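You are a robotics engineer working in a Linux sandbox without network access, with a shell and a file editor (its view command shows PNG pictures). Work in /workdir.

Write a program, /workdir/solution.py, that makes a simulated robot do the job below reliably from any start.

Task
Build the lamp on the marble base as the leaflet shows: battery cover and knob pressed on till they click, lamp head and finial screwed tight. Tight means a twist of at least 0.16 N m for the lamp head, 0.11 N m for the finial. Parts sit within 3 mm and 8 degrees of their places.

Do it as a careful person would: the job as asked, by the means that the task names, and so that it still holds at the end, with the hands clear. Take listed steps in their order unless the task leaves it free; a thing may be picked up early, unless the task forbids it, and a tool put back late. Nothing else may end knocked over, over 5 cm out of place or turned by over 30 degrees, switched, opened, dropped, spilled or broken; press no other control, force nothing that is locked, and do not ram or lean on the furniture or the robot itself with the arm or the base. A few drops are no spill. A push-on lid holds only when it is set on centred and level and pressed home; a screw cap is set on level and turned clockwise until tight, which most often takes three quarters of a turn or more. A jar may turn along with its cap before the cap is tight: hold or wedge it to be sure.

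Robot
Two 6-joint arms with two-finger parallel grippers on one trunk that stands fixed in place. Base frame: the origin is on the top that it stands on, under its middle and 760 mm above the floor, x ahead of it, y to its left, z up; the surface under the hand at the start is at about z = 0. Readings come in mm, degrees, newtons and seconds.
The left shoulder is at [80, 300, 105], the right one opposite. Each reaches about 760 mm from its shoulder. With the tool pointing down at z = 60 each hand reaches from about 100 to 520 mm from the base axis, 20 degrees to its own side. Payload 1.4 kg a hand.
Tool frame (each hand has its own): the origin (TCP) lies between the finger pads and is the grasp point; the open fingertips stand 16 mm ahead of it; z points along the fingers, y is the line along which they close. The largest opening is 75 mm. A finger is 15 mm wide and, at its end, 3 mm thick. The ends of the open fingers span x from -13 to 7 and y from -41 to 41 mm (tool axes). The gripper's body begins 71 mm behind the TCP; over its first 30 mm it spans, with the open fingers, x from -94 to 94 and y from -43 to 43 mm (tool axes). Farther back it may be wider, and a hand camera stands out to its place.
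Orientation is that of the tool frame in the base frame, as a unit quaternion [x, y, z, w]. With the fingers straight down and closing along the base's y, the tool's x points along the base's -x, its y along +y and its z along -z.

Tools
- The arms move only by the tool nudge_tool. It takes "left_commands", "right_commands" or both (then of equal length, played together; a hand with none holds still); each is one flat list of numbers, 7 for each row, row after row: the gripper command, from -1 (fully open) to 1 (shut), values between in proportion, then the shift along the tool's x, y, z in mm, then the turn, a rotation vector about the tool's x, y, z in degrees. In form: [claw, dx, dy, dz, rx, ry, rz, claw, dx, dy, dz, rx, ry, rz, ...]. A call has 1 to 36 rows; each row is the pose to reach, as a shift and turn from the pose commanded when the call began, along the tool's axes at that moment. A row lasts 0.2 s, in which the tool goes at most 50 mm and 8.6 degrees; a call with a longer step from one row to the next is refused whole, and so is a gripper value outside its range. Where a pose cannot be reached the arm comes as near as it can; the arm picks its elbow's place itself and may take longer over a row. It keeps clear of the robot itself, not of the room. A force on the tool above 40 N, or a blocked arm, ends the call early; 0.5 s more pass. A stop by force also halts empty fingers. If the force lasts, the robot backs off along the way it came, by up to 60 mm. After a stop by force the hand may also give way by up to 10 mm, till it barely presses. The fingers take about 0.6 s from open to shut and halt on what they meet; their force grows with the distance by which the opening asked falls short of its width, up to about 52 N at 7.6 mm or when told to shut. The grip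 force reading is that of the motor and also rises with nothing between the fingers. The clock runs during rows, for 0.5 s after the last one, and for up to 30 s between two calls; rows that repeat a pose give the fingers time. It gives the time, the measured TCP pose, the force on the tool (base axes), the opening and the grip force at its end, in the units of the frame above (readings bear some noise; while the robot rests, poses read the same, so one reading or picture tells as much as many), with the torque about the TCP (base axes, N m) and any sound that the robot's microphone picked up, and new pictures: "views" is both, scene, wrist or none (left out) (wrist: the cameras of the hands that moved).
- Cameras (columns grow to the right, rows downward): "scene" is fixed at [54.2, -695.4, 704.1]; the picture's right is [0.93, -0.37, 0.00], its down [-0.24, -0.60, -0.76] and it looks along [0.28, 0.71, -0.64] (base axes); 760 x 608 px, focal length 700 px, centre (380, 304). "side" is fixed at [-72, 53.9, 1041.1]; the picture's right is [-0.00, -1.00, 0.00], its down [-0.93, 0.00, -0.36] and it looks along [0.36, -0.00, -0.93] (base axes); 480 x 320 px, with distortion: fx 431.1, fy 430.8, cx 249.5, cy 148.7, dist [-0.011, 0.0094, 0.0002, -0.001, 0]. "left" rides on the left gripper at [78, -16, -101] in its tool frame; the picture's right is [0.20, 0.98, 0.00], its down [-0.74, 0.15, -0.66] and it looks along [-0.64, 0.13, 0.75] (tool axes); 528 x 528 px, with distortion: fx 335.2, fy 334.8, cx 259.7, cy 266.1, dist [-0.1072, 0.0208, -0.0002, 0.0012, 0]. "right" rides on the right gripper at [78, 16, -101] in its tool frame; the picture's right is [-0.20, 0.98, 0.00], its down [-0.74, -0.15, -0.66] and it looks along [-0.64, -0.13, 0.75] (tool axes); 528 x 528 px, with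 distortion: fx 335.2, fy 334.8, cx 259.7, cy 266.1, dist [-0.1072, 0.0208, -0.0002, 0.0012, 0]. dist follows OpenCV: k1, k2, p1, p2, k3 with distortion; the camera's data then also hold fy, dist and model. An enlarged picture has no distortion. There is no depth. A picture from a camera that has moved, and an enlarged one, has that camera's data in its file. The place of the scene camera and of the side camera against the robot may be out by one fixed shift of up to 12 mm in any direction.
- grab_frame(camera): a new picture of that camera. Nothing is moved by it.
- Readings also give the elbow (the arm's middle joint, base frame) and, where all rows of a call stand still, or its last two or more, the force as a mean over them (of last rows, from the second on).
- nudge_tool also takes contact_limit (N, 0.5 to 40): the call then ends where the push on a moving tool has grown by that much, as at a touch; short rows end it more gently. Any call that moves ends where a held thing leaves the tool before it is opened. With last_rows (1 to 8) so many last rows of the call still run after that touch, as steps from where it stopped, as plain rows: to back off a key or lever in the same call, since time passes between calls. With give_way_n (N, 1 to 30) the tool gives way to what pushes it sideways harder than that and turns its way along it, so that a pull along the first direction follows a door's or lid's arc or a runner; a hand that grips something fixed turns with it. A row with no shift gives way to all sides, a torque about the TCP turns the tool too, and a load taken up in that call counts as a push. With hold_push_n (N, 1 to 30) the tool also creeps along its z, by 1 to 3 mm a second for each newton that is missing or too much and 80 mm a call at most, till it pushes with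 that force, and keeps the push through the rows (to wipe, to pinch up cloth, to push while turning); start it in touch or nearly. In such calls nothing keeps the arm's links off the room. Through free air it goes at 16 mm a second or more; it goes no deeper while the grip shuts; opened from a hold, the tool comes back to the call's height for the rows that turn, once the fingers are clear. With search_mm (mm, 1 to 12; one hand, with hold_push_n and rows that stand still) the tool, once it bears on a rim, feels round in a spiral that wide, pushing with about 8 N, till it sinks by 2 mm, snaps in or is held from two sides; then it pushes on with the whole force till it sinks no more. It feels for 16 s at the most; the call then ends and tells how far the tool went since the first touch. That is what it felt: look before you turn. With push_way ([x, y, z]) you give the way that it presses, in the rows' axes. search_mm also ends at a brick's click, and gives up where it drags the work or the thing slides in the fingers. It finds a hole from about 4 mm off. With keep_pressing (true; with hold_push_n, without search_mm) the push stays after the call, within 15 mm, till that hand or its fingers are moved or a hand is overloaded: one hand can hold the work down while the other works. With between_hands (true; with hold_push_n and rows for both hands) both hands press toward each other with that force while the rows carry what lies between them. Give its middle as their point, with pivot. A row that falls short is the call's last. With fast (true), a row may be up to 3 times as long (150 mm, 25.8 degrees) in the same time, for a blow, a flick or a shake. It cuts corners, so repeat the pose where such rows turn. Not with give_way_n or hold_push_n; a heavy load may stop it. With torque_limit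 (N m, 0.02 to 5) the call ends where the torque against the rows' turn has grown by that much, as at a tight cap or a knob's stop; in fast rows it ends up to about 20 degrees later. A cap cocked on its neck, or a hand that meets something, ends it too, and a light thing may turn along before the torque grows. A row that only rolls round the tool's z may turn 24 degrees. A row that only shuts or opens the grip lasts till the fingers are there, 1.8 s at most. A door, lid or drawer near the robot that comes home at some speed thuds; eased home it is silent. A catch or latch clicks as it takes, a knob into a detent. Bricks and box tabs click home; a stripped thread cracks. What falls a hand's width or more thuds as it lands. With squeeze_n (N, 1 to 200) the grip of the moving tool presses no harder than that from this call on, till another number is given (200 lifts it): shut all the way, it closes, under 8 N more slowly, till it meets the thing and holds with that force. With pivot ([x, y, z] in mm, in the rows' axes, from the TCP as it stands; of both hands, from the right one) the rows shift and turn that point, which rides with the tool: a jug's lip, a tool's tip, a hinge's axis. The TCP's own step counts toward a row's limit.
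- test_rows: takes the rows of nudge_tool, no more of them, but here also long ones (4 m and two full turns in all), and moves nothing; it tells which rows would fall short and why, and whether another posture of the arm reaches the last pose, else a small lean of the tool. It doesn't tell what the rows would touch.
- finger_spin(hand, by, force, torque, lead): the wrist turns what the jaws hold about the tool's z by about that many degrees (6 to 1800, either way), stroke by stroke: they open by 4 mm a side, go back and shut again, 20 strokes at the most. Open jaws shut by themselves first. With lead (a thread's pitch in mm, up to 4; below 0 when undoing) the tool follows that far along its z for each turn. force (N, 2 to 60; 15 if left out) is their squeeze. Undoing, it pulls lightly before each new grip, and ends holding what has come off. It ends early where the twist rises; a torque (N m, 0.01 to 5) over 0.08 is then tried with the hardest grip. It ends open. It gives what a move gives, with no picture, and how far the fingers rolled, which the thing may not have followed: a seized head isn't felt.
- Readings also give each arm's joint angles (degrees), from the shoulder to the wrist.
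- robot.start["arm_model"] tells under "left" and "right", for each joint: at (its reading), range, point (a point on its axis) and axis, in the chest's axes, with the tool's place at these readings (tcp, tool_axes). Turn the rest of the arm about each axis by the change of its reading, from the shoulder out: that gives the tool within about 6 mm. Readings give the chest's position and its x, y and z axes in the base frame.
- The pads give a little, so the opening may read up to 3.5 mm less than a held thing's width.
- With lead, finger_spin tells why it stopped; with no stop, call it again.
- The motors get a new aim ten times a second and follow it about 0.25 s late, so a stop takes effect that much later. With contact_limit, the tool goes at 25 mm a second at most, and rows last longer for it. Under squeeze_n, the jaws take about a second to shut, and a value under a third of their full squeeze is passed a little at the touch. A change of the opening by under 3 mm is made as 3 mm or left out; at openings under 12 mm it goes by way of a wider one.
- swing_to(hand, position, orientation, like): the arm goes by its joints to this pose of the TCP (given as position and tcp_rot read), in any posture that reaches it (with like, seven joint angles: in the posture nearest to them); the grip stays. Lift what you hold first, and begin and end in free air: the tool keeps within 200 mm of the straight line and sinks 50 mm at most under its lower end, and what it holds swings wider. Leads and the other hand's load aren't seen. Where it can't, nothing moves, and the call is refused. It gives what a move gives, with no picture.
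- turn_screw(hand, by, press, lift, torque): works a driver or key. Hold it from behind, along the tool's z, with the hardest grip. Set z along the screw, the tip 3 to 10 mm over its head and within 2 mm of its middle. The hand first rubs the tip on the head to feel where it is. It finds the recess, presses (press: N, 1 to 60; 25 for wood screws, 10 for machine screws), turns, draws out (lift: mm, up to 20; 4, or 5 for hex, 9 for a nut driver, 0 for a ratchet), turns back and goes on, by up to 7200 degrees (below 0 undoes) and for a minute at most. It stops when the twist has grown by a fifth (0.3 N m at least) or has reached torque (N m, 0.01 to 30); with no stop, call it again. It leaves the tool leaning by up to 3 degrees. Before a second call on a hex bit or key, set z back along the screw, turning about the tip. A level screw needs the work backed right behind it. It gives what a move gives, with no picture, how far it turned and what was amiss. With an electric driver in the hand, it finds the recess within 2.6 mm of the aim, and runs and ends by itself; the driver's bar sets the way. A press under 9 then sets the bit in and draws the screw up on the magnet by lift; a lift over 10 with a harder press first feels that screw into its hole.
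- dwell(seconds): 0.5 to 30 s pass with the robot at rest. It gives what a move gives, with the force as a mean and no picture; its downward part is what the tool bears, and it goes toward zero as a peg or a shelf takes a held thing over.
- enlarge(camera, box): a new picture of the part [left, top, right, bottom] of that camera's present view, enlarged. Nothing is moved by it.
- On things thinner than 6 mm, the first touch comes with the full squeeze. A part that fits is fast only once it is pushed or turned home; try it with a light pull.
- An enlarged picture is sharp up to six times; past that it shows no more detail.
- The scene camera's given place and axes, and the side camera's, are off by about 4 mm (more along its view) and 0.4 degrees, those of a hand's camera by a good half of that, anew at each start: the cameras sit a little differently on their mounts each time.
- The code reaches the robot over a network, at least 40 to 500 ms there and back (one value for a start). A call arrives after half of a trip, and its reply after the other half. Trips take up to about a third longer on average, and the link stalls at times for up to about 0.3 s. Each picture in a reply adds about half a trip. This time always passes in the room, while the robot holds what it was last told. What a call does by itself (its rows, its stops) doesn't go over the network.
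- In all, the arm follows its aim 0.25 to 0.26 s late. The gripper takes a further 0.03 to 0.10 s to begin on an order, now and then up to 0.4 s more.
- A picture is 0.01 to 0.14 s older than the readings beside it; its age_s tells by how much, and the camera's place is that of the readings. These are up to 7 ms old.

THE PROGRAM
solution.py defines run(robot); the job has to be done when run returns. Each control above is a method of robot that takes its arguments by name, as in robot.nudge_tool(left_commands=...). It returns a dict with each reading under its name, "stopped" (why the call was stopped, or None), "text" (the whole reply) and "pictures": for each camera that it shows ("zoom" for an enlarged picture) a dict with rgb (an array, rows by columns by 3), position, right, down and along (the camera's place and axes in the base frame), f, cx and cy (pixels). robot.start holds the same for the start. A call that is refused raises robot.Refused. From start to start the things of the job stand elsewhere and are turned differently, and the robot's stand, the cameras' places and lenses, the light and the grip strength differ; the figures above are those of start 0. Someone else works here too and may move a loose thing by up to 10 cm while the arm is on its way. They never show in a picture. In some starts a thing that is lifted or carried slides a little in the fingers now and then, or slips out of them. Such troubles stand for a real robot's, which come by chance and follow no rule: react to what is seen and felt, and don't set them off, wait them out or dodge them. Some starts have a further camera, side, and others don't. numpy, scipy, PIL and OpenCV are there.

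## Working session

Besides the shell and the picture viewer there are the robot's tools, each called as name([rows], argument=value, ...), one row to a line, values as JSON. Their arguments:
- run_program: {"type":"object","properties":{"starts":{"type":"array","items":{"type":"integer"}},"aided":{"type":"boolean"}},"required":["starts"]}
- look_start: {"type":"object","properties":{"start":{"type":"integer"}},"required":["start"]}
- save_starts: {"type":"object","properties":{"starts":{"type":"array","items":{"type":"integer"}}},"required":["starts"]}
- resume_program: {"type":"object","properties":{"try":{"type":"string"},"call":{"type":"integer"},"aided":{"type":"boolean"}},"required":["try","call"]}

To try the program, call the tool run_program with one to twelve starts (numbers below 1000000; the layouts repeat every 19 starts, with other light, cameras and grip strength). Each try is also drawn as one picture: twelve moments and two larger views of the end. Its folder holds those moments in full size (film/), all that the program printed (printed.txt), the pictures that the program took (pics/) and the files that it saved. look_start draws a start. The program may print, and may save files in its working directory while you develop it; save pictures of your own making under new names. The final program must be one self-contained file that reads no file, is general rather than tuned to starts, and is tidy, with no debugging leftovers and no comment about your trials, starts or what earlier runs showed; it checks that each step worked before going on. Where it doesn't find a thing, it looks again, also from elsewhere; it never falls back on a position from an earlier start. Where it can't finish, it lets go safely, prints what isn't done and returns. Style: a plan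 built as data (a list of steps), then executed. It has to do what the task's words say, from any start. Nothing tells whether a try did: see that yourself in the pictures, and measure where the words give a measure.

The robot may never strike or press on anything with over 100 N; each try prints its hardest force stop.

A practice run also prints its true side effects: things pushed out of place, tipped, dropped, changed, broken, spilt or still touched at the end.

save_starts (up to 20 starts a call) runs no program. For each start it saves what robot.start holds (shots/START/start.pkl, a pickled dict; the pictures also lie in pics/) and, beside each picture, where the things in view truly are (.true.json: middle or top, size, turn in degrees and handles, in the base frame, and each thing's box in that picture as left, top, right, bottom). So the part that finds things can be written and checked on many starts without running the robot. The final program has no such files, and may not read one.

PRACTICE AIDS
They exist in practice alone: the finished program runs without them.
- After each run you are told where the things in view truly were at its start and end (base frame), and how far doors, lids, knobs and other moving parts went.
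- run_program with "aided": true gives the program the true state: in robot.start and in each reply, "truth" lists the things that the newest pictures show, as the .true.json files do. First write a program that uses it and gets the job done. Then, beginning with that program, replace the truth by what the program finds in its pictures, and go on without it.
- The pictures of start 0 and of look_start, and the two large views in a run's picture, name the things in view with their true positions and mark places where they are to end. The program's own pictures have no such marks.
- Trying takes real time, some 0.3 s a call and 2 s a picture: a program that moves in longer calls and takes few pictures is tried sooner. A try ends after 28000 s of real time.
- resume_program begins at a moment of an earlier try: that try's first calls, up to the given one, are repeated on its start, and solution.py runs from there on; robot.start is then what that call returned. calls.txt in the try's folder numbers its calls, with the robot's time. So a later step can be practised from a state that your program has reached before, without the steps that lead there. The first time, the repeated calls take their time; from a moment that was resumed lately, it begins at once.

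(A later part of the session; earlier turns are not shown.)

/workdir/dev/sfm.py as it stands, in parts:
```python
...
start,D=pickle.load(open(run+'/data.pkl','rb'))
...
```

```bash
cd /workdir && cat dev/src/00_head.py dev/src/10_solids.py dev/src/20_chain.py
```

```text
"""Builds the column lamp of the leaflet on its marble base.

Lengths are in mm and angles in degrees. A pose is a 4 x 4 matrix in the base frame.
"""
import itertools
from dataclasses import dataclass

import cv2
import numpy as np
from scipy.optimize import least_squares
from scipy.spatial import ConvexHull
from scipy.spatial.transform import Rotation

UP = np.array([0.0, 0.0, 1.0])


class Trouble(Exception):
    """Something did not work; the step that it belongs to may be tried again."""


# ---------------------------------------------------------------- geometry

def turn(vector):
    """The rotation matrix of a rotation vector."""
    return cv2.Rodrigues(np.radians(np.asarray(vector, float)))[0]


def turn_of(matrix):
    """The rotation vector of a rotation matrix or a pose."""
    return Rotation.from_matrix(matrix[:3, :3]).as_rotvec(degrees=True)


def pose(place=(0, 0, 0), axes=np.eye(3)):
    result = np.eye(4)
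    result[:3, :3], result[:3, 3] = axes, place
    return result


def standing(place, yaw=0.0):
    return pose(place, turn([0, 0, yaw]))


def inverse(frame):
    return pose(-frame[:3, :3].T @ frame[:3, 3], frame[:3, :3].T)


def apply(frame, points):
    return np.asarray(points, float) @ frame[:3, :3].T + frame[:3, 3]


def shifted(frame, shift):
    return pose(frame[:3, 3] + shift, frame[:3, :3])


def turned(frame, vector, pivot):
    rotation = turn(vector)
    return pose(pivot + rotation @ (frame[:3, 3] - pivot), rotation @ frame[:3, :3])


def between(first, second, share):
    rotation = turn(share * turn_of(second @ inverse(first)))
    return pose(first[:3, 3] + share * (second - first)[:3, 3], rotation @ first[:3, :3])


def hand_axes(heading, tilt):
    """Tool axes with a level closing line and the fingers tilted from straight down toward the heading."""
    return turn([0, 0, heading]) @ turn([0, -tilt, 0]) @ np.diag([-1.0, 1.0, -1.0])


def way(heading):
    return np.array([np.cos(np.radians(heading)), np.sin(np.radians(heading)), 0.0])


def heading_of(vector):
    return float(np.degrees(np.arctan2(vector[1], vector[0])))


def lean_of(frame):
    """How far the frame's z leans from the vertical."""
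    return float(np.degrees(np.arccos(np.clip(frame[2, 2], -1, 1))))


def wrap(angle, period=360.0):
    return (angle + period / 2) % period - period / 2


def unit(vectors):
    return vectors / np.maximum(np.linalg.norm(vectors, axis=-1, keepdims=True), 1e-9)


# ---------------------------------------------------------------- solid models

def circle(radius, z, sides=48, centre=(0, 0)):
    angles = 2 * np.pi * np.arange(sides) / sides
    return np.c_[centre[0] + radius * np.cos(angles), centre[1] + radius * np.sin(angles), np.full(sides, z)]


def lathe(profile, sides=48, centre=(0, 0)):
    """The corners of a body turned from (radius, z) pairs."""
    return np.vstack([circle(radius, z, sides, centre) for radius, z in profile])


def oblong(length, width, z, centre=(0, 0)):
    corners = [(1, 1), (-1, 1), (-1, -1), (1, -1)]
    return np.array([[centre[0] + a * length / 2, centre[1] + b * width / 2, z] for a, b in corners])


def box(length, width, bottom, top, centre=(0, 0)):
    return np.vstack([oblong(length, width, bottom, centre), oblong(length, width, top, centre)])


class Solid:
    """Convex pieces, with sample points on their edges and on the rims of their holes."""

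    def __init__(self, pieces, rims=(), spacing=1.5):
        self.corners = np.vstack(pieces)
        self.radius = np.linalg.norm(self.corners[:, :2], axis=1).max()
        self.height = self.corners[:, 2].max()
        self.faces, edges = [], []
        for corners in pieces:
            hull = ConvexHull(corners)
            self.faces.append(np.unique(hull.equations.round(5), axis=0))
            for face, neighbours in enumerate(hull.neighbors):
                for opposite, other in enumerate(neighbours):
                    normals = hull.equations[[face, other], :3]
                    if other > face and normals[0] @ normals[1] < 0.9999:
                        edges.append((*corners[np.delete(hull.simplices[face], opposite)], *normals))
        for rim, normal in rims:
            normals = np.broadcast_to(normal, rim.shape)
            edges += [(a, b, n, -n * 0) for a, b, n in zip(rim, np.roll(rim, 1, axis=0), normals)]
        samples = []
        for start, end, left, right in edges:
            count = max(1, round(np.linalg.norm(end - start) / spacing))
            samples += [(start + (end - start) * (k + 0.5) / count, (end - start) / count, left, right)
                        for k in range(count)]
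        self.points, self.runs, self.left, self.right = np.array(samples).transpose(1, 0, 2)
        self.sharp = (self.left * self.right).sum(1) < 0.93

    def outline(self, eye):
        """Which samples an eye in the solid's own frame sees as edges, and which of them bound it."""
        rays = eye - self.points
        left, right = (rays * self.left).sum(1) > 0, (rays * self.right).sum(1) > 0
        shown = np.flatnonzero((left != right) | (left & self.sharp))
        shown = shown[~self.hides(self.points[shown], eye, -0.2)]
        return shown, (left != right)[shown]

    def hides(self, points, eye, margin):
        """Whether the solid, grown by the margin, lies between each point and the eye."""
        hidden = np.zeros(len(points), bool)
        for faces in self.faces:
            start = points @ faces[:, :3].T + faces[:, 3] - margin
            rate = (eye - points) @ faces[:, :3].T + 1e-9
            crossing = -start / rate
            enters = np.where(rate < 0, crossing, 0).max(1)
            leaves = np.where(rate > 0, crossing, 1).min(1)
            hidden |= np.maximum(enters, 0) < np.minimum(leaves, 1)
        return hidden

    def distance(self, points):
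        """A lower bound of each point's distance from the solid."""
        return np.min([(points @ faces[:, :3].T + faces[:, 3]).max(1) for faces in self.faces], axis=0)


# ---------------------------------------------------------------- kinematics

JOINTS = [0, 1, 3, 4, 5, 6]
BACKLASH = np.array([0.15, 0.0, 0.0, 0.0, 0.1, 0.1])
HAND_MASS_CENTRE = np.array([-50.0, 0.0, -115.0])
LEVER = 150.0


class Chain:
    """An arm's kinematics, with the errors between its readings and its true pose."""

    def __init__(self, model, chest):
        self.at = np.array(model["at"], float)[JOINTS]
        self.limits = np.array(model["range"], float)[JOINTS]
        self.points = apply(chest, np.array(model["point"])[JOINTS])
        self.axes = unit(np.array(model["axis"], float)[JOINTS]) @ chest[:3, :3].T
        self.tool = chest @ pose(model["tcp"], Rotation.from_matrix(np.array(model["tool_axes"]).T).as_matrix())
        self.offsets = np.zeros(6)
        self.sag = 0.0
        self.mount = np.eye(4)

    def frames(self, q):
        """The tool's pose, and a point and the axis of every joint."""
        rotation, shift, points, axes = np.eye(3), np.zeros(3), [], []
        for point, axis, angle in zip(self.points, self.axes, q - self.at):
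            points.append(rotation @ point + shift)
            axes.append(rotation @ axis)
            rotation = rotation @ turn(axis * angle)
            shift = points[-1] - rotation @ point
        return pose(shift, rotation) @ self.tool, np.array(points), np.array(axes)

    def read_pose(self, q):
        return self.frames(q)[0]

    def jacobian(self, q, point=None):
        """The shift of a point on the tool and the tool's turn for one degree of each joint."""
        tool, points, axes = self.frames(q)
        point = tool[:3, 3] if point is None else point
        return np.vstack([np.radians(np.cross(axes, point - points)).T, axes.T])

    def error(self, q):
        """The true joint angles less the read ones: fixed offsets and the wrist's sag under the hand."""
        tool, points, axes = self.frames(q)
        levers = np.cross(apply(tool, HAND_MASS_CENTRE) - points, -UP)
        return self.offsets + self.sag * (levers * axes).sum(1) * [0, 0, 0, 0.01, 0.01, 0]

    def true_pose(self, q, slack=0.0):
        return self.read_pose(q + self.error(q) - slack)

    def solve(self, target, guess):
        """The readings at which the tool truly has the target pose, or None."""
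        q = self.match(target, guess + self.offsets)
        if q is None:
            return None
        q = q - self.error(q - self.offsets)
        return q if self.room(q) > 0 else None

    def match(self, target, guess):
        q = np.array(guess, float)
        weights = np.r_[1, 1, 1, np.full(3, np.radians(LEVER))]
        for _ in range(25):
            tool = self.read_pose(q)
            miss = weights * np.r_[(target - tool)[:3, 3], turn_of(target @ inverse(tool))]
            if np.linalg.norm(miss) < 0.02:
                return q
            slope = weights[:, None] * self.jacobian(q)
            step = np.linalg.solve(slope.T @ slope + 1e-3 * np.eye(6), slope.T @ miss)
            q += step * min(1, 35 / np.abs(step).max())
        return None

    def room(self, q):
        """How far the joints are from their ends, less what leading them against friction takes."""
        return np.minimum(q - self.limits[:, 0], self.limits[:, 1] - q).min() - 2.5

    def guess(self, target):
        """A plain posture that faces the target."""
        bearing = heading_of(apply(target, [-45, 0, -165]) - self.points[0])
        roll = wrap(heading_of(target[:3, 1]) - 90 - bearing)
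        return np.array([bearing * np.sign(self.axes[0, 2]), 20, 90, 45, 90, roll * np.sign(self.axes[5] @ -self.tool[:3, 2])])
```

```bash
cd /workdir && cat dev/src/25_hand.py dev/src/30_view.py dev/src/40_calib.py dev/load.py dev/t1.py
```

```text
# ---------------------------------------------------------------- the hand's shape

FINGER_OUTLINE = [(6.5, 16, 3), (-5, 16, 3), (-52, -32, 19), (-60, -58, 27), (6.5, -58, 27)]
FINGER_HEEL = [(-50, -32, 19), (-94, -46, 24), (-94, -71, 27), (6.5, -71, 27), (6.5, -50, 25)]
FINGERS = {
    sign: Solid([np.array([[x, sign * y, z] for x, z, thick in outline for y in (0, thick)])
                 for outline in (FINGER_OUTLINE, FINGER_HEEL)], spacing=5)
    for sign in (1, -1)}
PALM = Solid([box(101, 82, -88, -64, (-43.5, 0)), lathe([(29, -195), (29, -88)], 12, (-45, 0)),
              box(60, 60, -205, -133, (-113, 0))], spacing=10)


@dataclass
class ArmState:
    """What an arm read at one moment."""
    chain: Chain
    q: np.ndarray
    slack: np.ndarray
    opening: float

    def tool(self):
        return self.chain.true_pose(self.q, self.slack)

    def bodies(self):
        return hand_bodies(self.tool(), self.opening)


def hand_bodies(tool, opening):
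    return [(PALM, tool)] + [(FINGERS[sign], tool @ pose([0, sign * opening / 2, 0])) for sign in FINGERS]


# ---------------------------------------------------------------- pictures

class View:
    """A hand camera's picture without distortion, with the state of the arms when it was taken."""

    def __init__(self, picture, state, states):
        self.state, self.states = state, states
        self.focal = np.array([picture["f"], picture.get("fy", picture["f"])], float)
        self.centre = np.array([picture["cx"], picture["cy"]]) - 0.5
        self.rgb = np.ascontiguousarray(picture["rgb"])
        if picture.get("dist") is not None:
            lens = np.array([[self.focal[0], 0, self.centre[0]], [0, self.focal[1], self.centre[1]], [0, 0, 1]])
            maps = cv2.initUndistortRectifyMap(lens, np.array(picture["dist"]), None, lens,
                                               self.rgb.shape[1::-1], cv2.CV_32FC1)
            self.rgb = cv2.remap(self.rgb, *maps, cv2.INTER_CUBIC, borderMode=cv2.BORDER_REPLICATE)
        axes = Rotation.from_matrix(np.c_[picture["right"], picture["down"], picture["along"]]).as_matrix()
        self.on_tool = inverse(state.chain.read_pose(state.q)) @ pose(picture["position"], axes)
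        self.tones = np.log(self.rgb.astype(np.float32) + 25)
        self.blurred = {}
        self.place()

    def place(self):
        """Sets the camera's pose from the arm's present calibration."""
        self.pose = self.state.tool() @ self.state.chain.mount @ self.on_tool

    @property
    def eye(self):
        return self.pose[:3, 3]

    def project(self, points):
        local = (points - self.eye) @ self.pose[:3, :3]
        return self.centre + self.focal * local[..., :2] / np.maximum(local[..., 2:], 1.0)

    def rays(self, pixels):
        plane = (pixels - self.centre) / self.focal
        return unit(np.concatenate([plane, np.ones_like(plane[..., :1])], axis=-1)) @ self.pose[:3, :3].T

    def inside(self, pixels, border=3):
        return ((pixels > border) & (pixels < np.array(self.rgb.shape[1::-1]) - 1 - border)).all(-1)

    def sees(self, points, others=(), margin=1.0):
        """Whether each point is in the picture and not behind a hand or one of the placed solids."""
        seen = self.inside(self.project(points)) & ((points - self.eye) @ self.pose[:3, 2] > 20)
        for solid, frame in [body for state in self.states for body in state.bodies()] + list(others):
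            back = inverse(frame)
            seen[seen] = ~solid.hides(apply(back, points[seen]), apply(back, self.eye), margin)
        return seen

    def slopes(self, blur):
        """The gradients of the three colours at that blur, scaled so that a step reads its height."""
        blur = 0.8 * 1.4 ** max(0, round(np.log(blur / 0.8) / np.log(1.4)))
        if blur not in self.blurred:
            smooth = cv2.GaussianBlur(self.tones, (0, 0), blur)
            scale = 2.5 * np.hypot(blur, 0.8) / 2
            self.blurred = {blur: [cv2.Sobel(smooth, -1, *order, ksize=1, scale=scale) for order in ((1, 0), (0, 1))]}
        return self.blurred[blur]

    def edge(self, pixels, normals, blur):
        """The height of the colour step across the normals at the pixels, less the step along them."""
        across, down = (sample(image, pixels) for image in self.slopes(blur))
        x, y = normals[..., :1].astype(np.float32), normals[..., 1:].astype(np.float32)
        through, along = across * x + down * y, down * x - across * y
        return np.maximum(np.sqrt((through ** 2).mean(-1)) - np.sqrt((along ** 2).mean(-1)), 0)


def sample(image, pixels):
    """The image's values at a table of pixel positions."""
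    return cv2.remap(image, pixels.astype(np.float32), None, cv2.INTER_LINEAR, borderMode=cv2.BORDER_REPLICATE)


# ---------------------------------------------------------------- calibration

OFFSET_SPREAD, MOUNT_SHIFT_SPREAD, MOUNT_TURN_SPREAD = 2.0, 2.0, 0.25
USUAL_SAG, SAG_SPREAD = 0.35, 0.2


def track_features(views):
    """Rows of (view, track, column, row) for the features that several views share."""
    finder, matcher, found = cv2.SIFT_create(contrastThreshold=0.02), cv2.BFMatcher(), []
    for view in views:
        keys, marks = finder.detectAndCompute(cv2.cvtColor(view.rgb, cv2.COLOR_RGB2GRAY), None)
        pixels = np.array([key.pt for key in keys]) - 0.25
        free = view.sees(view.eye + 500 * view.rays(pixels), margin=5)
        found.append((pixels[free], marks[free]))
    leader = {}

    def lead(feature):
        while leader.setdefault(feature, feature) != feature:
            feature = leader[feature]
        return feature

    for a, b in itertools.combinations(range(len(views)), 2):
        if min(len(found[a][0]), len(found[b][0])) < 15:
            continue
        pairs = np.array([(best.queryIdx, best.trainIdx) for best, second in
                          matcher.knnMatch(found[a][1], found[b][1], k=2) if best.distance < 0.72 * second.distance])
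        if len(pairs) < 15:
            continue
        planes = [(found[k][0][pairs[:, side]] - views[k].centre) / views[k].focal for side, k in enumerate((a, b))]
        agree = cv2.findEssentialMat(*planes, np.eye(3), cv2.RANSAC, 0.999, 0.002)[1]
        if agree is not None and agree.sum() >= 12:
            for first, second in pairs[agree[:, 0] > 0]:
                leader[lead((a, first))] = lead((b, second))
    groups = {}
    for feature in list(leader):
        groups.setdefault(lead(feature), []).append(feature)
    tracks = [group for group in groups.values() if len(group) >= 3 and len({v for v, _ in group}) == len(group)]
    return np.array([(v, number, *found[v][0][k]) for number, group in enumerate(tracks) for v, k in group])


def ray_misses(views, rows):
    """By how many pixels each feature's ray misses the point where the rays of its track meet."""
    view, track = rows[:, 0].astype(int), np.unique(rows[:, 1], return_inverse=True)[1]
    eyes, rays = np.array([v.eye for v in views])[view], np.zeros((len(rows), 3))
    for number, v in enumerate(views):
        rays[view == number] = v.rays(rows[view == number, 2:])
    across = np.eye(3) - rays[:, :, None] * rays[:, None, :]
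    matrix, vector = np.tile(1e-6 * np.eye(3), (track.max() + 1, 1, 1)), np.zeros((track.max() + 1, 3, 1))
    np.add.at(matrix, track, across)
    np.add.at(vector, track, across @ eyes[:, :, None])
    points = np.linalg.solve(matrix, vector)[track, :, 0]
    return (unit(points - eyes) - rays) * views[0].focal[0]
import glob,pickle,sys,time
src=''.join(open(f).read() for f in sorted(glob.glob('/workdir/dev/src/*.py')))
open('/workdir/dev/all.py','w').write(src)
sys.path.insert(0,'/workdir/dev')
from all import *
from mont import mont
np.set_printoptions(precision=2,suppress=True,linewidth=200)
def draw(view,items,scale=1,others=(),img=None):
    im=cv2.resize(view.rgb[...,::-1],None,fx=scale,fy=scale,interpolation=cv2.INTER_CUBIC) if img is None else img
    for solid,frame,col in items:
        idx,sil=solid.outline(apply(inverse(frame),view.eye));P=apply(frame,solid.points[idx])
        ok=((P-view.eye)@view.pose[:3,2]>15) if others is None else view.sees(P,others)
        for u in view.project(P[ok]):
            if np.abs(u).max()<3000: cv2.circle(im,tuple(((u+.5)*scale*16-8).astype(int)),8,col,-1,cv2.LINE_AA,4)
    return im
from load import *
def load006(run):
    start,D=pickle.load(open(run+'/data.pkl','rb'))
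    chest=pose([0,0,105]);ch={h:Chain(start['arm_model'][h],chest) for h in('left','right')}
    prev={h:ch[h].at for h in ch};sl={h:np.zeros(6) for h in ch};V=[]
    for h,r in D:
        q=np.array(r[h+'_joint angles'])[JOINTS];sl[h]=np.clip(sl[h]+q-prev[h],-BACKLASH,BACKLASH);prev[h]=q
        st=ArmState(ch[h],q,sl[h],75);V.append(View(r['pictures'][h],st,[st]))
    return start,D,ch,V
if __name__=='__main__':
    start,D,ch,V=load006('../runs/006_start5')
    for h in ch:
        for T in(pose([300,0,100],hand_axes(20,30)),pose([200,-100 if h=='right' else 100,20],hand_axes(100 if h=='right' else -100,10))):print(ch[h].guess(T),ch[h].solve(T,ch[h].guess(T)))
    ims=[draw(v,[(s,f,(0,255,0)) for s,f in v.state.bodies()],1.5,None) for v in(V[3],V[30])]
    mont(ims,2,'m.png')
    t=time.time();rows=track_features(V[::2]);print(time.time()-t,rows.shape);t=time.time();m=ray_misses(V[::2],rows);print(time.time()-t,np.percentile(np.linalg.norm(m,axis=1),[50,90,99]))
```

```bash
cd /workdir && cat solution.py dev/lib0.py dev/sfm.py dev/ident.py dev/mont.py; python3 -c "
import pickle,json
s=pickle.load(open('shots/0/start.pkl','rb'));print(s.keys());print(s['arm_model'])"; ls shots/0 shots/0/pics; cat shots/0/pics/*left.true.json | head -c 2500
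```

```text
import numpy as np, cv2, pickle
from scipy.spatial.transform import Rotation as Rot
np.set_printoptions(precision=1,suppress=True,linewidth=200)
LOG=open('log.txt','w')
def log(*a): print(*a,file=LOG,flush=True)
def ori(az,tilt):
    R0=np.array([[-1,0,0],[0,1,0],[0,0,-1.]])
    return Rot.from_euler('z',az,degrees=True).as_matrix()@Rot.from_euler('y',-tilt,degrees=True).as_matrix()@R0
def rv(R): return np.degrees(Rot.from_matrix(R).as_rotvec())
class Bot:
    def __init__(s,robot):
        s.r=robot; s.last=robot.start; s.grip={'left':-1,'right':-1}; s.n=0
        s.cmd={h:s.pose(h) for h in s.grip}
    def pose(s,h):
        return np.array(s.last[h+'_position'],float),Rot.from_quat(s.last[h+'_tcp_rot']).as_matrix()
    def rows(s,h,way,step=35,turn=7,hold=0):
        p0,R0=s.cmd[h]; p,R=p0,R0; out=[]
        for P,Q in way:
            w=rv(R.T@Q); n=int(max(1,np.ceil(np.linalg.norm(P-p)/step),np.ceil(np.linalg.norm(w)/turn)))
            for i in range(1,n+1):
                pi=p+(P-p)*i/n; Ri=R@Rot.from_rotvec(np.radians(w)*i/n).as_matrix()
                out.append([s.grip[h],*(R0.T@(pi-p0)),*rv(R0.T@Ri)])
            p,R=P,Q
        return out+[out[-1]]*hold
    def go(s,h,*way,step=35,turn=7,hold=0,**kw):
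        way=[(np.array(P,float),Q) for P,Q in way]
        rows=s.rows(h,way,step,turn,hold)
        r=s.r.nudge_tool(**{h+'_commands':[float(x) for row in rows for x in row]},**kw)
        s.last=r; s.cmd[h]=way[-1]; p,R=s.pose(h); s.n+=1
        log(s.n,h,'t',r['time_s'],'to',way[-1][0],'err',p-way[-1][0],rv(R@way[-1][1].T),'F',r[h+'_wrist_force'],'T',r[h+'_torque'],'op',r[h+'_opening'],r['stopped'],[ (k,v) for k,v in r.items() if 'reach' in k or 'sound' in k])
        if r['stopped']: s.cmd[h]=s.pose(h)
        return r
J=[0,1,3,4,5,6]
class Kin:
    def __init__(s,m,chest=(0,0,105)):
        s.at=np.array(m['at'],float); s.rng=np.array(m['range'],float)
        s.pt=np.array(m['point'],float)+chest; s.ax=np.array(m['axis'],float)
        s.tcp=np.array(m['tcp'],float)+chest
        s.R=Rot.from_matrix(np.array(m['tool_axes']).T).as_matrix()
    def fk(s,q,jac=False):
        R=np.eye(3); t=np.zeros(3); P=[];A=[]
        for j in J:
            a=R@s.ax[j]; a=a/np.linalg.norm(a); p=R@s.pt[j]+t
            Q=Rot.from_rotvec(a*np.radians(q[j]-s.at[j])).as_matrix()
            R=Q@R; t=Q@(t-p)+p; P.append(p); A.append(a)
        p=R@s.tcp+t; Rt=R@s.R
        if not jac: return p,Rt
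        Jm=np.array([np.r_[np.cross(a,p-pp),a*150] for a,pp in zip(A,P)]).T
        return p,Rt,Jm,P
    def ik(s,p,R,q0=None):
        q=np.array(s.at if q0 is None else q0,float)
        for it in range(60):
            pp,RR,Jm,_=s.fk(q,True)
            e=np.r_[p-pp,150*Rot.from_matrix(R@RR.T).as_rotvec()]
            if np.linalg.norm(e)<0.05: break
            d=np.degrees(np.linalg.solve(Jm.T@Jm+25*np.eye(6),Jm.T@e))
            d*=min(1,20/np.abs(d).max())
            q[J]+=d
            q[3]=max(q[3],-5)
        m=np.minimum(q-s.rng[:,0],s.rng[:,1]-q)[J].min()
        return q,np.linalg.norm(e),m
import time
def run(robot):
    b=Bot(robot); D=[]; h='right'; t0=time.time()
    np.set_printoptions(precision=2)
    k=Kin(robot.start['arm_model'][h])
    P=np.array([300,-150,220.]);R=ori(30,35); b.grip[h]=1
    b.go(h,([390,-293,150],ori(0,10)),(P,R),hold=3)
    def qq():
        q=np.array(b.last[h+'_joint angles'])
        return q
    for n in (1,2):
      for i,A in enumerate([.8,1,1.2,1.4,1.6,1.8,2,2.3,2.6,3]):
        for sg in (1,-1):
            q0=qq(); q=q0.copy(); q[J]+=sg*A*np.array([.6,.6,-1,1.1,.8,.8])
            b.go(h,*([k.fk(q)]*n),k.fk(q0),hold=1,step=49,turn=8.5)
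            log('   ',n,A*sg,(qq()-q0)[J])
    R=ori(45,20)
    b.go(h,([260,-70,60],R),([260,-70,30],R),hold=2)
    for z in (20,10,0,-10,-20,-30,-40,-20,0,20,40):
        r=b.go(h,([260,-70,z],R),hold=3)
        qc,_,_=k.ik(*b.cmd[h],qq());p,_,Jm,_=k.fk(qq(),True);F=np.array(r[h+'_mean force'])
        log('   z',z,p,'dq',(qq()-qc)[J],'F',F,'JtF',Jm[:3].T@F/1000,r['stopped'])
    r=b.go(h,([260,-70,-10],R),contact_limit=3)
    log('   ',r['text'])
    r=b.go(h,([260,-70,60],R),hold=2);log('   ',b.pose(h)[0])
    r=b.go(h,([260,-70,30],R),hold=2);log('   ',b.pose(h)[0])
    log('wall',time.time()-t0)
import numpy as np, cv2, pickle
from scipy.spatial.transform import Rotation as Rot
np.set_printoptions(precision=1,suppress=True,linewidth=200)
LOG=open('log.txt','w')
def log(*a): print(*a,file=LOG,flush=True)
def ori(az,tilt):
    R0=np.array([[-1,0,0],[0,1,0],[0,0,-1.]])
    return Rot.from_euler('z',az,degrees=True).as_matrix()@Rot.from_euler('y',-tilt,degrees=True).as_matrix()@R0
def rv(R): return np.degrees(Rot.from_matrix(R).as_rotvec())
class Bot:
    def __init__(s,robot):
        s.r=robot; s.last=robot.start; s.grip={'left':-1,'right':-1}; s.n=0
        s.cmd={h:s.pose(h) for h in s.grip}
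    def pose(s,h):
        return np.array(s.last[h+'_position'],float),Rot.from_quat(s.last[h+'_tcp_rot']).as_matrix()
    def rows(s,h,way,step=35,turn=7,hold=0):
        p0,R0=s.cmd[h]; p,R=p0,R0; out=[]
        for P,Q in way:
            w=rv(R.T@Q); n=int(max(1,np.ceil(np.linalg.norm(P-p)/step),np.ceil(np.linalg.norm(w)/turn)))
            for i in range(1,n+1):
                pi=p+(P-p)*i/n; Ri=R@Rot.from_rotvec(np.radians(w)*i/n).as_matrix()
                out.append([s.grip[h],*(R0.T@(pi-p0)),*rv(R0.T@Ri)])
            p,R=P,Q
        return out+[out[-1]]*hold
    def go(s,h,*way,step=35,turn=7,hold=0,**kw):
        way=[(np.array(P,float),Q) for P,Q in way]
        rows=s.rows(h,way,step,turn,hold)
        r=s.r.nudge_tool(**{h+'_commands':[float(x) for row in rows for x in row]},**kw)
        s.last=r; s.cmd[h]=way[-1]; p,R=s.pose(h); s.n+=1
        log(s.n,h,'t',r['time_s'],'to',way[-1][0],'err',p-way[-1][0],rv(R@way[-1][1].T),'F',r[h+'_wrist_force'],'T',r[h+'_torque'],'op',r[h+'_opening'],r['stopped'],[ (k,v) for k,v in r.items() if 'reach' in k or 'sound' in k])
        if r['stopped']: s.cmd[h]=s.pose(h)
        return r
import sys; sys.path.insert(0,'dev')
from kin import *
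import cv2, itertools
from scipy.optimize import least_squares
from scipy.sparse import lil_matrix
np.set_printoptions(precision=2,suppress=True,linewidth=200)
run=sys.argv[1]
start,D=pickle.load(open(run+'/data.pkl','rb'))
def KK(p): return np.array([[p['f'],0,p['cx']],[0,p.get('fy',p['f']),p['cy']],[0,0,1]])
V=[]
for h,r in D:
    p=r['pictures'][h]; R=np.array([p['right'],p['down'],p['along']]).T
    V.append(dict(h=h,p=p,R=Rot.from_matrix(R).as_matrix(),t=p['position'],r=r))
mask={}
for h in('left','right'):
    st=np.array([cv2.cvtColor(v['p']['rgb'],cv2.COLOR_RGB2GRAY) for v in V if v['h']==h])
    m=(np.percentile(st,75,axis=0)<125); m[:190]=0
    mask[h]=(~(cv2.dilate(m.astype(np.uint8),np.ones((13,13)))>0)).astype(np.uint8)
sift=cv2.SIFT_create(contrastThreshold=0.02)
for v in V:
    kp,de=sift.detectAndCompute(cv2.cvtColor(v['p']['rgb'],cv2.COLOR_RGB2GRAY),mask[v['h']])
    uv=np.array([k.pt for k in kp])-0.25+0.5
    v['n']=cv2.undistortPointsIter(uv[:,None],KK(v['p']),v['p']['dist'],None,None,(3,30,1e-9))[:,0]; v['de']=de
print('kp',np.mean([len(v['n']) for v in V]))
par={}
def find(a):
    while par.setdefault(a,a)!=a: a=par[a]
    return a
bf=cv2.BFMatcher()
for i,j in itertools.combinations(range(len(V)),2):
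    a,b=V[i],V[j]
    m=[x for x,y in bf.knnMatch(a['de'],b['de'],k=2) if x.distance<0.7*y.distance]
    if len(m)<15: continue
    A=a['n'][[x.queryIdx for x in m]];B=b['n'][[x.trainIdx for x in m]]
    E,inl=cv2.findEssentialMat(A,B,np.eye(3),cv2.RANSAC,0.999,0.002)
    if inl is None or inl.sum()<12: continue
    for x,k in zip(m,inl[:,0]):
        if k: par[find((i,x.queryIdx))]=find((j,x.trainIdx))
tr={}
for a in list(par): tr.setdefault(find(a),[]).append(a)
tr=[t for t in tr.values() if len(t)>=4 and len({i for i,_ in t})==len(t)]
def tri(t):
    A=np.zeros((3,3));b=np.zeros(3)
    for i,k in t:
        d=V[i]['R']@np.r_[V[i]['n'][k],1]; d/=np.linalg.norm(d); M=np.eye(3)-np.outer(d,d); A+=M;b+=M@V[i]['t']
    return np.linalg.solve(A,b),np.linalg.eigvalsh(A)[0]/len(t)
X=[];obs=[]
for t in tr:
    x,c=tri(t)
    if c<0.02: continue
    e=[]
    for i,k in t:
        d=V[i]['R'].T@(x-V[i]['t']); e.append(np.linalg.norm(d[:2]/d[2]-V[i]['n'][k]) if d[2]>0 else 9)
    if max(e)>0.12: continue
    for i,k in t: obs.append((i,len(X),*V[i]['n'][k]))
    X.append(x)
X=np.array(X);obs=np.array(obs);print('tracks',len(X),len(obs))
PROF={'column foot':[(22,-6),(22,1),(9,6)],'spacer ring':[(11,-5),(12,-4),(12,4),(11,5)],'red bead':[(10,-9),(16,-4),(16,4),(10,9)],'diffuser tube':[(19,-21),(19,21)],'dimmer knob':[(12,-8.5),(12,6),(10,8.5)],'green block':[(12,-10),(18.5,-5),(18.5,5),(12,10)],'amber block':[(15,-12),(22.5,-6),(22.5,6),(15,12)],'lampshade':[(75,-43.5),(58,36.5)]}
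an=np.linspace(0,2*np.pi,48,endpoint=False)
box=[]
for i,v in enumerate(V):
    for t in v['r']['truth']:
        if t['name'] in PROF and 'box' in t:
            bx=np.array(t['box'],float)
            if bx.min()<3 or bx.max()>524: continue
            if not mask[v['h']][int(bx[1]):int(bx[3]),int(bx[0]):int(bx[2])].all(): continue
            P=np.array([[r*np.cos(a),r*np.sin(a),z] for r,z in PROF[t['name']] for a in an])+t['centre']
            box.append((i,P,bx))
print('boxes',len(box))
n=len(V);ci=obs[:,0].astype(int);pi=obs[:,1].astype(int)
R0=np.array([v['R'] for v in V]);t0=np.array([v['t'] for v in V])
p=V[0]['p'];k1,k2,p1,p2,_=p['dist']
def res(x):
    c=x[:6*n].reshape(n,6);P=x[6*n:].reshape(-1,3)
    R=Rot.from_rotvec(c[:,3:]/300).as_matrix()@R0;t=t0+c[:,:3]
    d=np.einsum('nji,nj->ni',R[ci],P[pi]-t[ci])
    e=(d[:,:2]/d[:,2:]-obs[:,2:])*335
    eb=[]
    for i,Q,bx in box:
        d=(Q-t[i])@R[i];u=d[:,:2]/d[:,2:];r2=(u**2).sum(1,keepdims=True)
        xx,yy=u.T;u=u*(1+k1*r2+k2*r2**2)+np.c_[2*p1*xx*yy+p2*(r2[:,0]+2*xx*xx),p1*(r2[:,0]+2*yy*yy)+2*p2*xx*yy]
        u=u*[p['f'],p['fy']]+[p['cx'],p['cy']]
        eb+=list((u.min(0)+u.max(0))/2-(bx[:2]+bx[2:])/2)
    return np.r_[e.ravel()*2,eb,c.ravel()/30]
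S=lil_matrix((2*len(obs)+2*len(box)+6*n,6*n+3*len(X)))
for k in range(len(obs)):
    S[2*k:2*k+2,6*ci[k]:6*ci[k]+6]=1;S[2*k:2*k+2,6*n+3*pi[k]:6*n+3*pi[k]+3]=1
for k,(i,_,_) in enumerate(box): S[2*len(obs)+2*k:2*len(obs)+2*k+2,6*i:6*i+6]=1
for k in range(6*n): S[2*len(obs)+2*len(box)+k,k]=1
x=np.r_[np.zeros(6*n),X.ravel()]
import scipy.sparse as sp, scipy.sparse.linalg as sla
from scipy.optimize._numdiff import approx_derivative, group_columns
G=group_columns(S)
for it,sc in enumerate([30,30,10,10,5,3,2,1.5,1.5,1.5,1.5,1.5]):
    f=res(x);Jm=approx_derivative(res,x,sparsity=(S,G),abs_step=1e-4,method='2-point',f0=f)
    w=1/(1+(f/sc)**2);w[-6*n:]=1;H=(Jm.T@sp.diags(w)@Jm).tocsc()
    x=x-sla.spsolve(H+1e-6*sp.eye(H.shape[0]),Jm.T@(w*f))
f=res(x);print('med px',np.median(np.abs(f[:2*len(obs)]))/2,'box',np.median(np.abs(f[2*len(obs):-6*n])),f[2*len(obs):-6*n].reshape(-1,2).mean(0))
c=x[:6*n].reshape(n,6);out=[]
for i,v in enumerate(V):
    no=(ci==i).sum();nb=sum(b[0]==i for b in box)
    Rt=Rot.from_rotvec(c[i,3:]/300).as_matrix()@R0[i]
    out.append(dict(h=v['h'],R=Rt,t=t0[i]+c[i,:3],R0=R0[i],t0=t0[i],q=v['r'][v['h']+'_joint angles'],no=no,nb=nb,r={k:w for k,w in v['r'].items() if k!='pictures'}))
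    if i%3==0: print(v['h'],no,nb,c[i,:3],np.degrees(c[i,3:]/300))
pickle.dump((start['arm_model'],out,x[6*n:].reshape(-1,3)),open(run+'/sfm.pkl','wb'))
import sys; sys.path.insert(0,'dev')
from kin import *
from scipy.optimize import least_squares
np.set_printoptions(precision=2,suppress=True,linewidth=200)
def grav(k,q):
    p,R,Jm,P=k.fk(q,True); A=Jm[3:].T/150
    M=[(1,1.24,(P[1]+P[2])/2),(2,0.85,(P[2]+P[3])/2),(3,.46,(P[3]+P[4])/2),(4,.35,P[5]),(5,.55,p+R@[-42,0,-90])]
    return np.array([sum(np.cross(c-P[j],[0,0,-9.81*m])@A[j] for l,m,c in M if l>=j)/1000 for j in range(6)])
for run in sys.argv[1:]:
    am,V,X=pickle.load(open(run+'/sfm.pkl','rb'))
    K={h:Kin(am[h]) for h in am}
    prev={}
    for v in V:
        k=K[v['h']];v['q']=np.array(v['q']);v['g']=grav(k,v['q'])
        p,R,Jm,_=k.fk(v['q'],True);v['Jm']=Jm;v['p']=p
        v['tau']=Jm[:3].T@np.array(v['r'][v['h']+'_mean force'])/1000+Jm[3:].T@np.array(v['r'][v['h']+'_torque'])/150
        v['dir']=np.sign(v['q']-prev.get(v['h'],k.at))[J];prev[v['h']]=v['q']
        v['Rt']=Rot.from_quat(v['r'][v['h']+'_tcp_rot']).as_matrix()
    V=[v for v in V if v['no']>=40]
    print(run,len(V),'fk-vs-read',np.abs([v['p']-v['r'][v['h']+'_position'] for v in V]).max(0), 'grav',V[3]['g'],V[5]['g'])
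    for name,use in[('mount',[]),('offs',['o']),('offs+grav',['o','g']),('offs+grav+dir',['o','g','d']),('offs+grav+sign',['o','g','s']),('all',['o','g','s','d'])]:
        def res(x,show=False):
            S=Rot.from_rotvec(np.radians(x[3:6])).as_matrix();out=[]
            for v in V:
                y=x[7:].reshape(2,5,6)[int(v['h']=='right')]
                dq=('o' in use)*y[1]+('g' in use)*x[7:].reshape(2,5,6)[0,2]*v['g']+('d' in use)*y[3]*v['dir']+('s' in use)*y[4]*np.tanh(v['g']/0.03)
                tw=v['Jm']@np.radians(dq);Q=Rot.from_rotvec(tw[3:]/150).as_matrix()
                t=v['p']+tw[:3]+Q@(v['t0']-v['p']+v['Rt']@y[0,:3]);R=Q@v['R0']@Rot.from_rotvec(np.radians(y[0,3:])).as_matrix()
                tt=S@(v['t']-[350,0,200])*(1+x[6]/100)+[350,0,200]+x[:3]
                out.append(np.r_[tt-t,3*np.degrees(Rot.from_matrix(S@v['R']@R.T).as_rotvec())])
            out=np.array(out)
            if show: return out
            return np.r_[out.ravel(),x[:7]/20,(x[7:].reshape(2,5,6)/np.array([[2,2,2,.3,.3,.3]]+[[3]*6]*4)).ravel()*.5]
        r=least_squares(res,np.zeros(67),loss='soft_l1');o=res(r.x,True)
        print(name,'rms mm',np.sqrt((o[:,:3]**2).mean(0)),'deg',np.sqrt((o[:,3:]**2).mean(0))/3,'sim',r.x[:7])
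        if name in('offs+grav','all'):
            y=r.x[7:].reshape(2,5,6);print('   grav',y[0,2])
            for a in(0,1):print('   ',y[a,0],y[a,1],y[a,3],y[a,4])
import sys, cv2, numpy as np
def mont(files, cols, out, scale=1.0, labels=None):
    ims=[cv2.imread(f) if isinstance(f,str) else f for f in files]
    ims=[cv2.resize(i,None,fx=scale,fy=scale,interpolation=cv2.INTER_AREA if scale<1 else cv2.INTER_CUBIC) for i in ims]
    h=max(i.shape[0] for i in ims); w=max(i.shape[1] for i in ims)
    rows=(len(ims)+cols-1)//cols
    M=np.zeros((rows*h,cols*w,3),np.uint8)
    for k,i in enumerate(ims):
        r,c=divmod(k,cols); M[r*h:r*h+i.shape[0],c*w:c*w+i.shape[1]]=i
        if labels: cv2.putText(M,str(labels[k]),(c*w+4,r*h+18),0,0.55,(0,0,0),3); cv2.putText(M,str(labels[k]),(c*w+4,r*h+18),0,0.55,(0,255,255),1)
    cv2.imwrite(out,M)
if __name__=='__main__':
    import os
    out=sys.argv[1]; cols=int(sys.argv[2]); sc=float(sys.argv[3]); fs=sys.argv[4:]
    mont(fs,cols,out,sc,[os.path.basename(f) for f in fs])
dict_keys(['stopped', 'text', 'time_s', 'left_position', 'left_tcp_rot', 'left_wrist_force', 'left_torque', 'left_opening', 'left_grip_force', 'left_joint angles', 'left_elbow', 'right_position', 'right_tcp_rot', 'right_wrist_force', 'right_torque', 'right_opening', 'right_grip_force', 'right_joint angles', 'right_elbow', 'chest position', 'chest axes', 'pictures', 'arm_model'])
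{'left': {'at': [0.66, 25.08, 0.0, 76.75, 78.66, 89.29, 0.89], 'range': [[-148.0, 173.0], [-88.0, 118.0], [0.0, 0.0], [2.0, 175.0], [-88.0, 88.0], [2.0, 178.0], [-118.0, 118.0]], 'point': [[60.0, 300.0, -40.9], [80.0, 299.7, 0.0], [80.0, 299.7, 0.0], [191.9, 298.5, 239.1], [444.0, 295.5, 247.6], [482.8, 295.1, 173.3], [443.0, 295.1, 138.3]], 'axis': [[0.0, 0.0, -1.0], [0.0115, 0.9999, 0.0], [0.0, 0.0, 0.0], [0.0115, 0.9999, 0.0], [0.0115, 0.9999, 0.0], [0.9999, -0.0115, -0.0085], [0.0087, 0.0123, 0.9999]], 'slides': [False, False, False, False, False, False, False], 'tcp': [397.9, 293.4, 7.7], 'tool_axes': [[-1.0, -0.0039, 0.0087], [-0.004, 0.9999, -0.0122], [-0.0087, -0.0123, -0.9999]]}, 'right': {'at': [0.62, 25.93, 0.0, 73.86, 81.52, 89.25, 0.85], 'range': [[-148.0, 173.0], [-88.0, 118.0], [0.0, 0.0], [2.0, 175.0], [-88.0, 88.0], [2.0, 178.0], [-118.0, 118.0]], 'point': [[60.0, -300.0, -40.9], [80.0, -299.8, 0.0], [80.0, -299.8, 0.0], [195.4, -298.5, 237.5], [447.0, -295.8, 255.0], [484.8, -295.4, 180.1], [444.5, -295.4, 145.7]], 'axis': [[0.0, 0.0, 1.0], [-0.0108, 0.9999, 0.0], [0.0, 0.0, 0.0], [-0.0108, 0.9999, 0.0], [-0.0108, 0.9999, 0.0], [-0.9997, -0.0108, 0.0228], [-0.0229, 0.0128, -0.9997]], 'slides': [False, False, False, False, False, False, False], 'tcp': [397.5, -293.5, 15.8], 'tool_axes': [[-0.9997, 0.004, 0.023], [0.0042, 0.9999, 0.0127], [-0.0229, 0.0128, -0.9997]]}}
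shots/0:
pics
start.pkl

shots/0/pics:
000_left.json
000_left.png
000_left.true.json
000_right.json
000_right.png
000_right.true.json
000_scene.json
000_scene.png
000_scene.true.json
000_side.json
000_side.png
000_side.true.json
{"time_s": 0.0, "things": [{"name": "column foot", "centre": [285.0, -199.0, 11.0], "size": [44.0, 44.0, 12.0], "yaw": -108.0, "tilt": 0, "foot_top_z": [5.0, 17.0]}, {"name": "clear block", "centre": [306.0, -280.0, 18.0], "size": [52.0, 52.0, 26.0], "yaw": -95.0, "tilt": 0, "foot_top_z": [5.0, 31.0]}, {"name": "spacer ring", "centre": [321.0, -136.0, 10.0], "size": [24.0, 24.0, 10.0], "yaw": -129.0, "tilt": 0, "foot_top_z": [5.0, 15.0]}, {"name": "amber block", "centre": [505.0, -103.0, 17.0], "size": [46.0, 46.0, 24.0], "yaw": -84.0, "tilt": 0, "foot_top_z": [5.0, 29.0]}, {"name": "spacer ring", "centre": [378.0, -343.0, 5.0], "size": [24.0, 24.0, 10.0], "yaw": 149.0, "tilt": 0, "foot_top_z": [0.0, 10.0]}, {"name": "green block", "centre": [433.0, -123.0, 15.0], "size": [38.0, 38.0, 20.0], "yaw": 26.0, "tilt": 0, "foot_top_z": [5.0, 25.0]}, {"name": "spacer ring", "centre": [510.0, -325.0, 5.0], "size": [24.0, 24.0, 10.0], "yaw": 60.0, "tilt": 0, "foot_top_z": [0.0, 10.0]}, {"name": "red bead", "centre": [477.0, -250.0, 14.0], "size": [32.0, 32.0, 18.0], "yaw": 95.0, "tilt": 0, "foot_top_z": [5.0, 23.0]}, {"name": "battery pack", "centre": [291.0, 356.0, 16.0], "size": [20.0, 52.0, 22.0], "yaw": -123.0, "tilt": 0, "foot_top_z": [5.0, 27.0], "box": [378, -15, 470, 40]}, {"name": "diffuser tube", "centre": [230.0, 194.0, 26.0], "size": [38.0, 38.0, 42.0], "yaw": -84.0, "tilt": 0, "foot_top_z": [5.0, 47.0]}, {"name": "lampshade", "centre": [417.0, 283.0, 49.0], "size": [150.0, 150.0, 87.0], "yaw": -84.0, "tilt": 0, "foot_top_z": [5.0, 92.0], "box":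 [102, 42, 353, 318]}, {"name": "battery cover", "centre": [283.0, 280.0, 13.0], "size": [29.0, 61.0, 16.0], "yaw": 151.0, "tilt": 0, "foot_top_z": [5.0, 21.0]}, {"name": "dimmer knob", "centre": [202.0, 418.0, 9.0], "size": [24.0, 24.0, 17.0], "yaw": -60.0, "tilt": 0, "foot_top_z": [0.0, 17.0]}, {"name": "lamp head", "centre": [424.0, -219.0, 19.0], "size": [40.0, 40.0, 82.0], "yaw": -23.0, "tilt": 102, "foot_top_z": [-9.0, 47.0]}, {"name": "finial", "centre": [209.0, 262.0, 17.0], "size": [23.0, 23.0, 23.0], "yaw": -108.0, "tilt": 0, "foot_top_z": [5.0, 28.0]}, {"name": "lamp parts tray", "centre": [342.0, 276.0, 6.0], "size": [240.0, 330.0, 11.0], "yaw": -84.0, "tilt": 0, "foot_top_z": [0.0, 11.0], "box": [4, -6, 515, 281]}]}
```

View /workdir/start0/pics/000_scene.png

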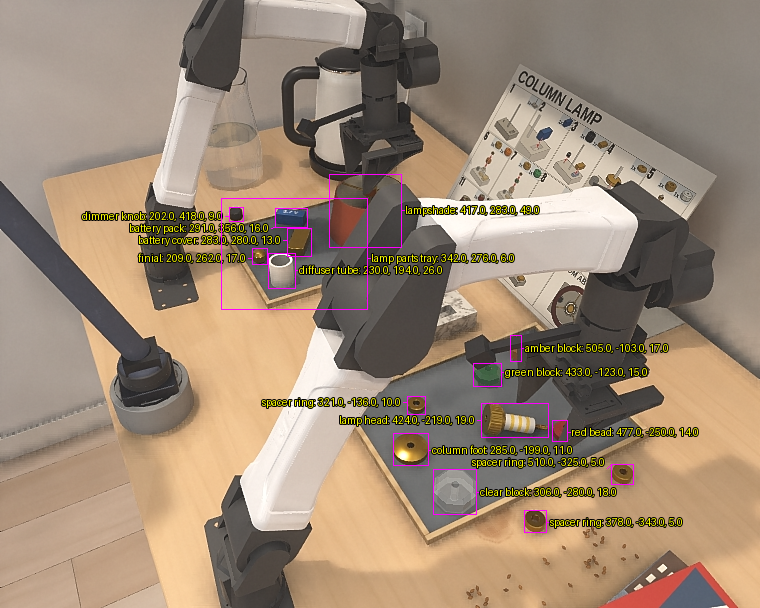

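```bash
cd /workdir && ls runs/005_start5 runs/004_start5 runs/003_start5 runs/006_start5 runs/005_start5/pics | head -120
```

```text
runs/003_start5:
calls.txt
film
film.png
pics
printed.txt
solution.py

runs/004_start5:
calls.txt
film
film.png
log.txt
pics
printed.txt
solution.py

runs/005_start5:
calls.txt
film
film.png
g0.pkl
g0.png
g1.pkl
g1.png
g2.pkl
g2.png
g3.pkl
g3.png
log.txt
pics
printed.txt
s_amber.pkl
s_amber.png
s_base.pkl
s_base.png
s_clear.pkl
s_clear.png
s_foot.pkl
s_foot.png
s_head.pkl
s_head.png
s_red.pkl
s_red.png
solution.py
t_base.pkl
t_base.png
t_bat.pkl
t_bat.png
t_cover.pkl
t_cover.png
t_knob.pkl
t_knob.png
t_shade.pkl
t_shade.png
u_bat.pkl
u_bat.png
u_shade.pkl
u_shade.png

runs/005_start5/pics:
000_left.json
000_left.png
000_right.json
000_right.png
000_scene.json
000_scene.png
000_side.json
000_side.png
002_zoom.json
002_zoom.png
004_zoom.json
004_zoom.png
007_zoom.json
007_zoom.png
009_zoom.json
009_zoom.png
012_zoom.json
012_zoom.png
013_zoom.json
013_zoom.png
014_zoom.json
014_zoom.png
015_zoom.json
015_zoom.png
016_zoom.json
016_zoom.png
017_zoom.json
017_zoom.png
020_zoom.json
020_zoom.png
021_zoom.json
021_zoom.png
022_zoom.json
022_zoom.png
023_zoom.json
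023_zoom.png
024_zoom.json
024_zoom.png
025_zoom.json
025_zoom.png
026_zoom.json
026_zoom.png

runs/006_start5:
calls.txt
data.pkl
film
film.png
log.txt
pics
printed.txt
sfm.pkl
solution.py
```

```bash
cd /workdir/runs/005_start5 && python3 ../../dev/mont.py ../../dev/m.png 4 0.75 s_base.png t_base.png s_head.png s_foot.png s_clear.png s_amber.png s_red.png t_bat.png t_cover.png t_knob.png t_shade.png u_shade.png; python3 ../../dev/mont.py ../../dev/m2.png 2 1.2 g0.png g1.png g2.png g3.png
```

```text
(no output)
```

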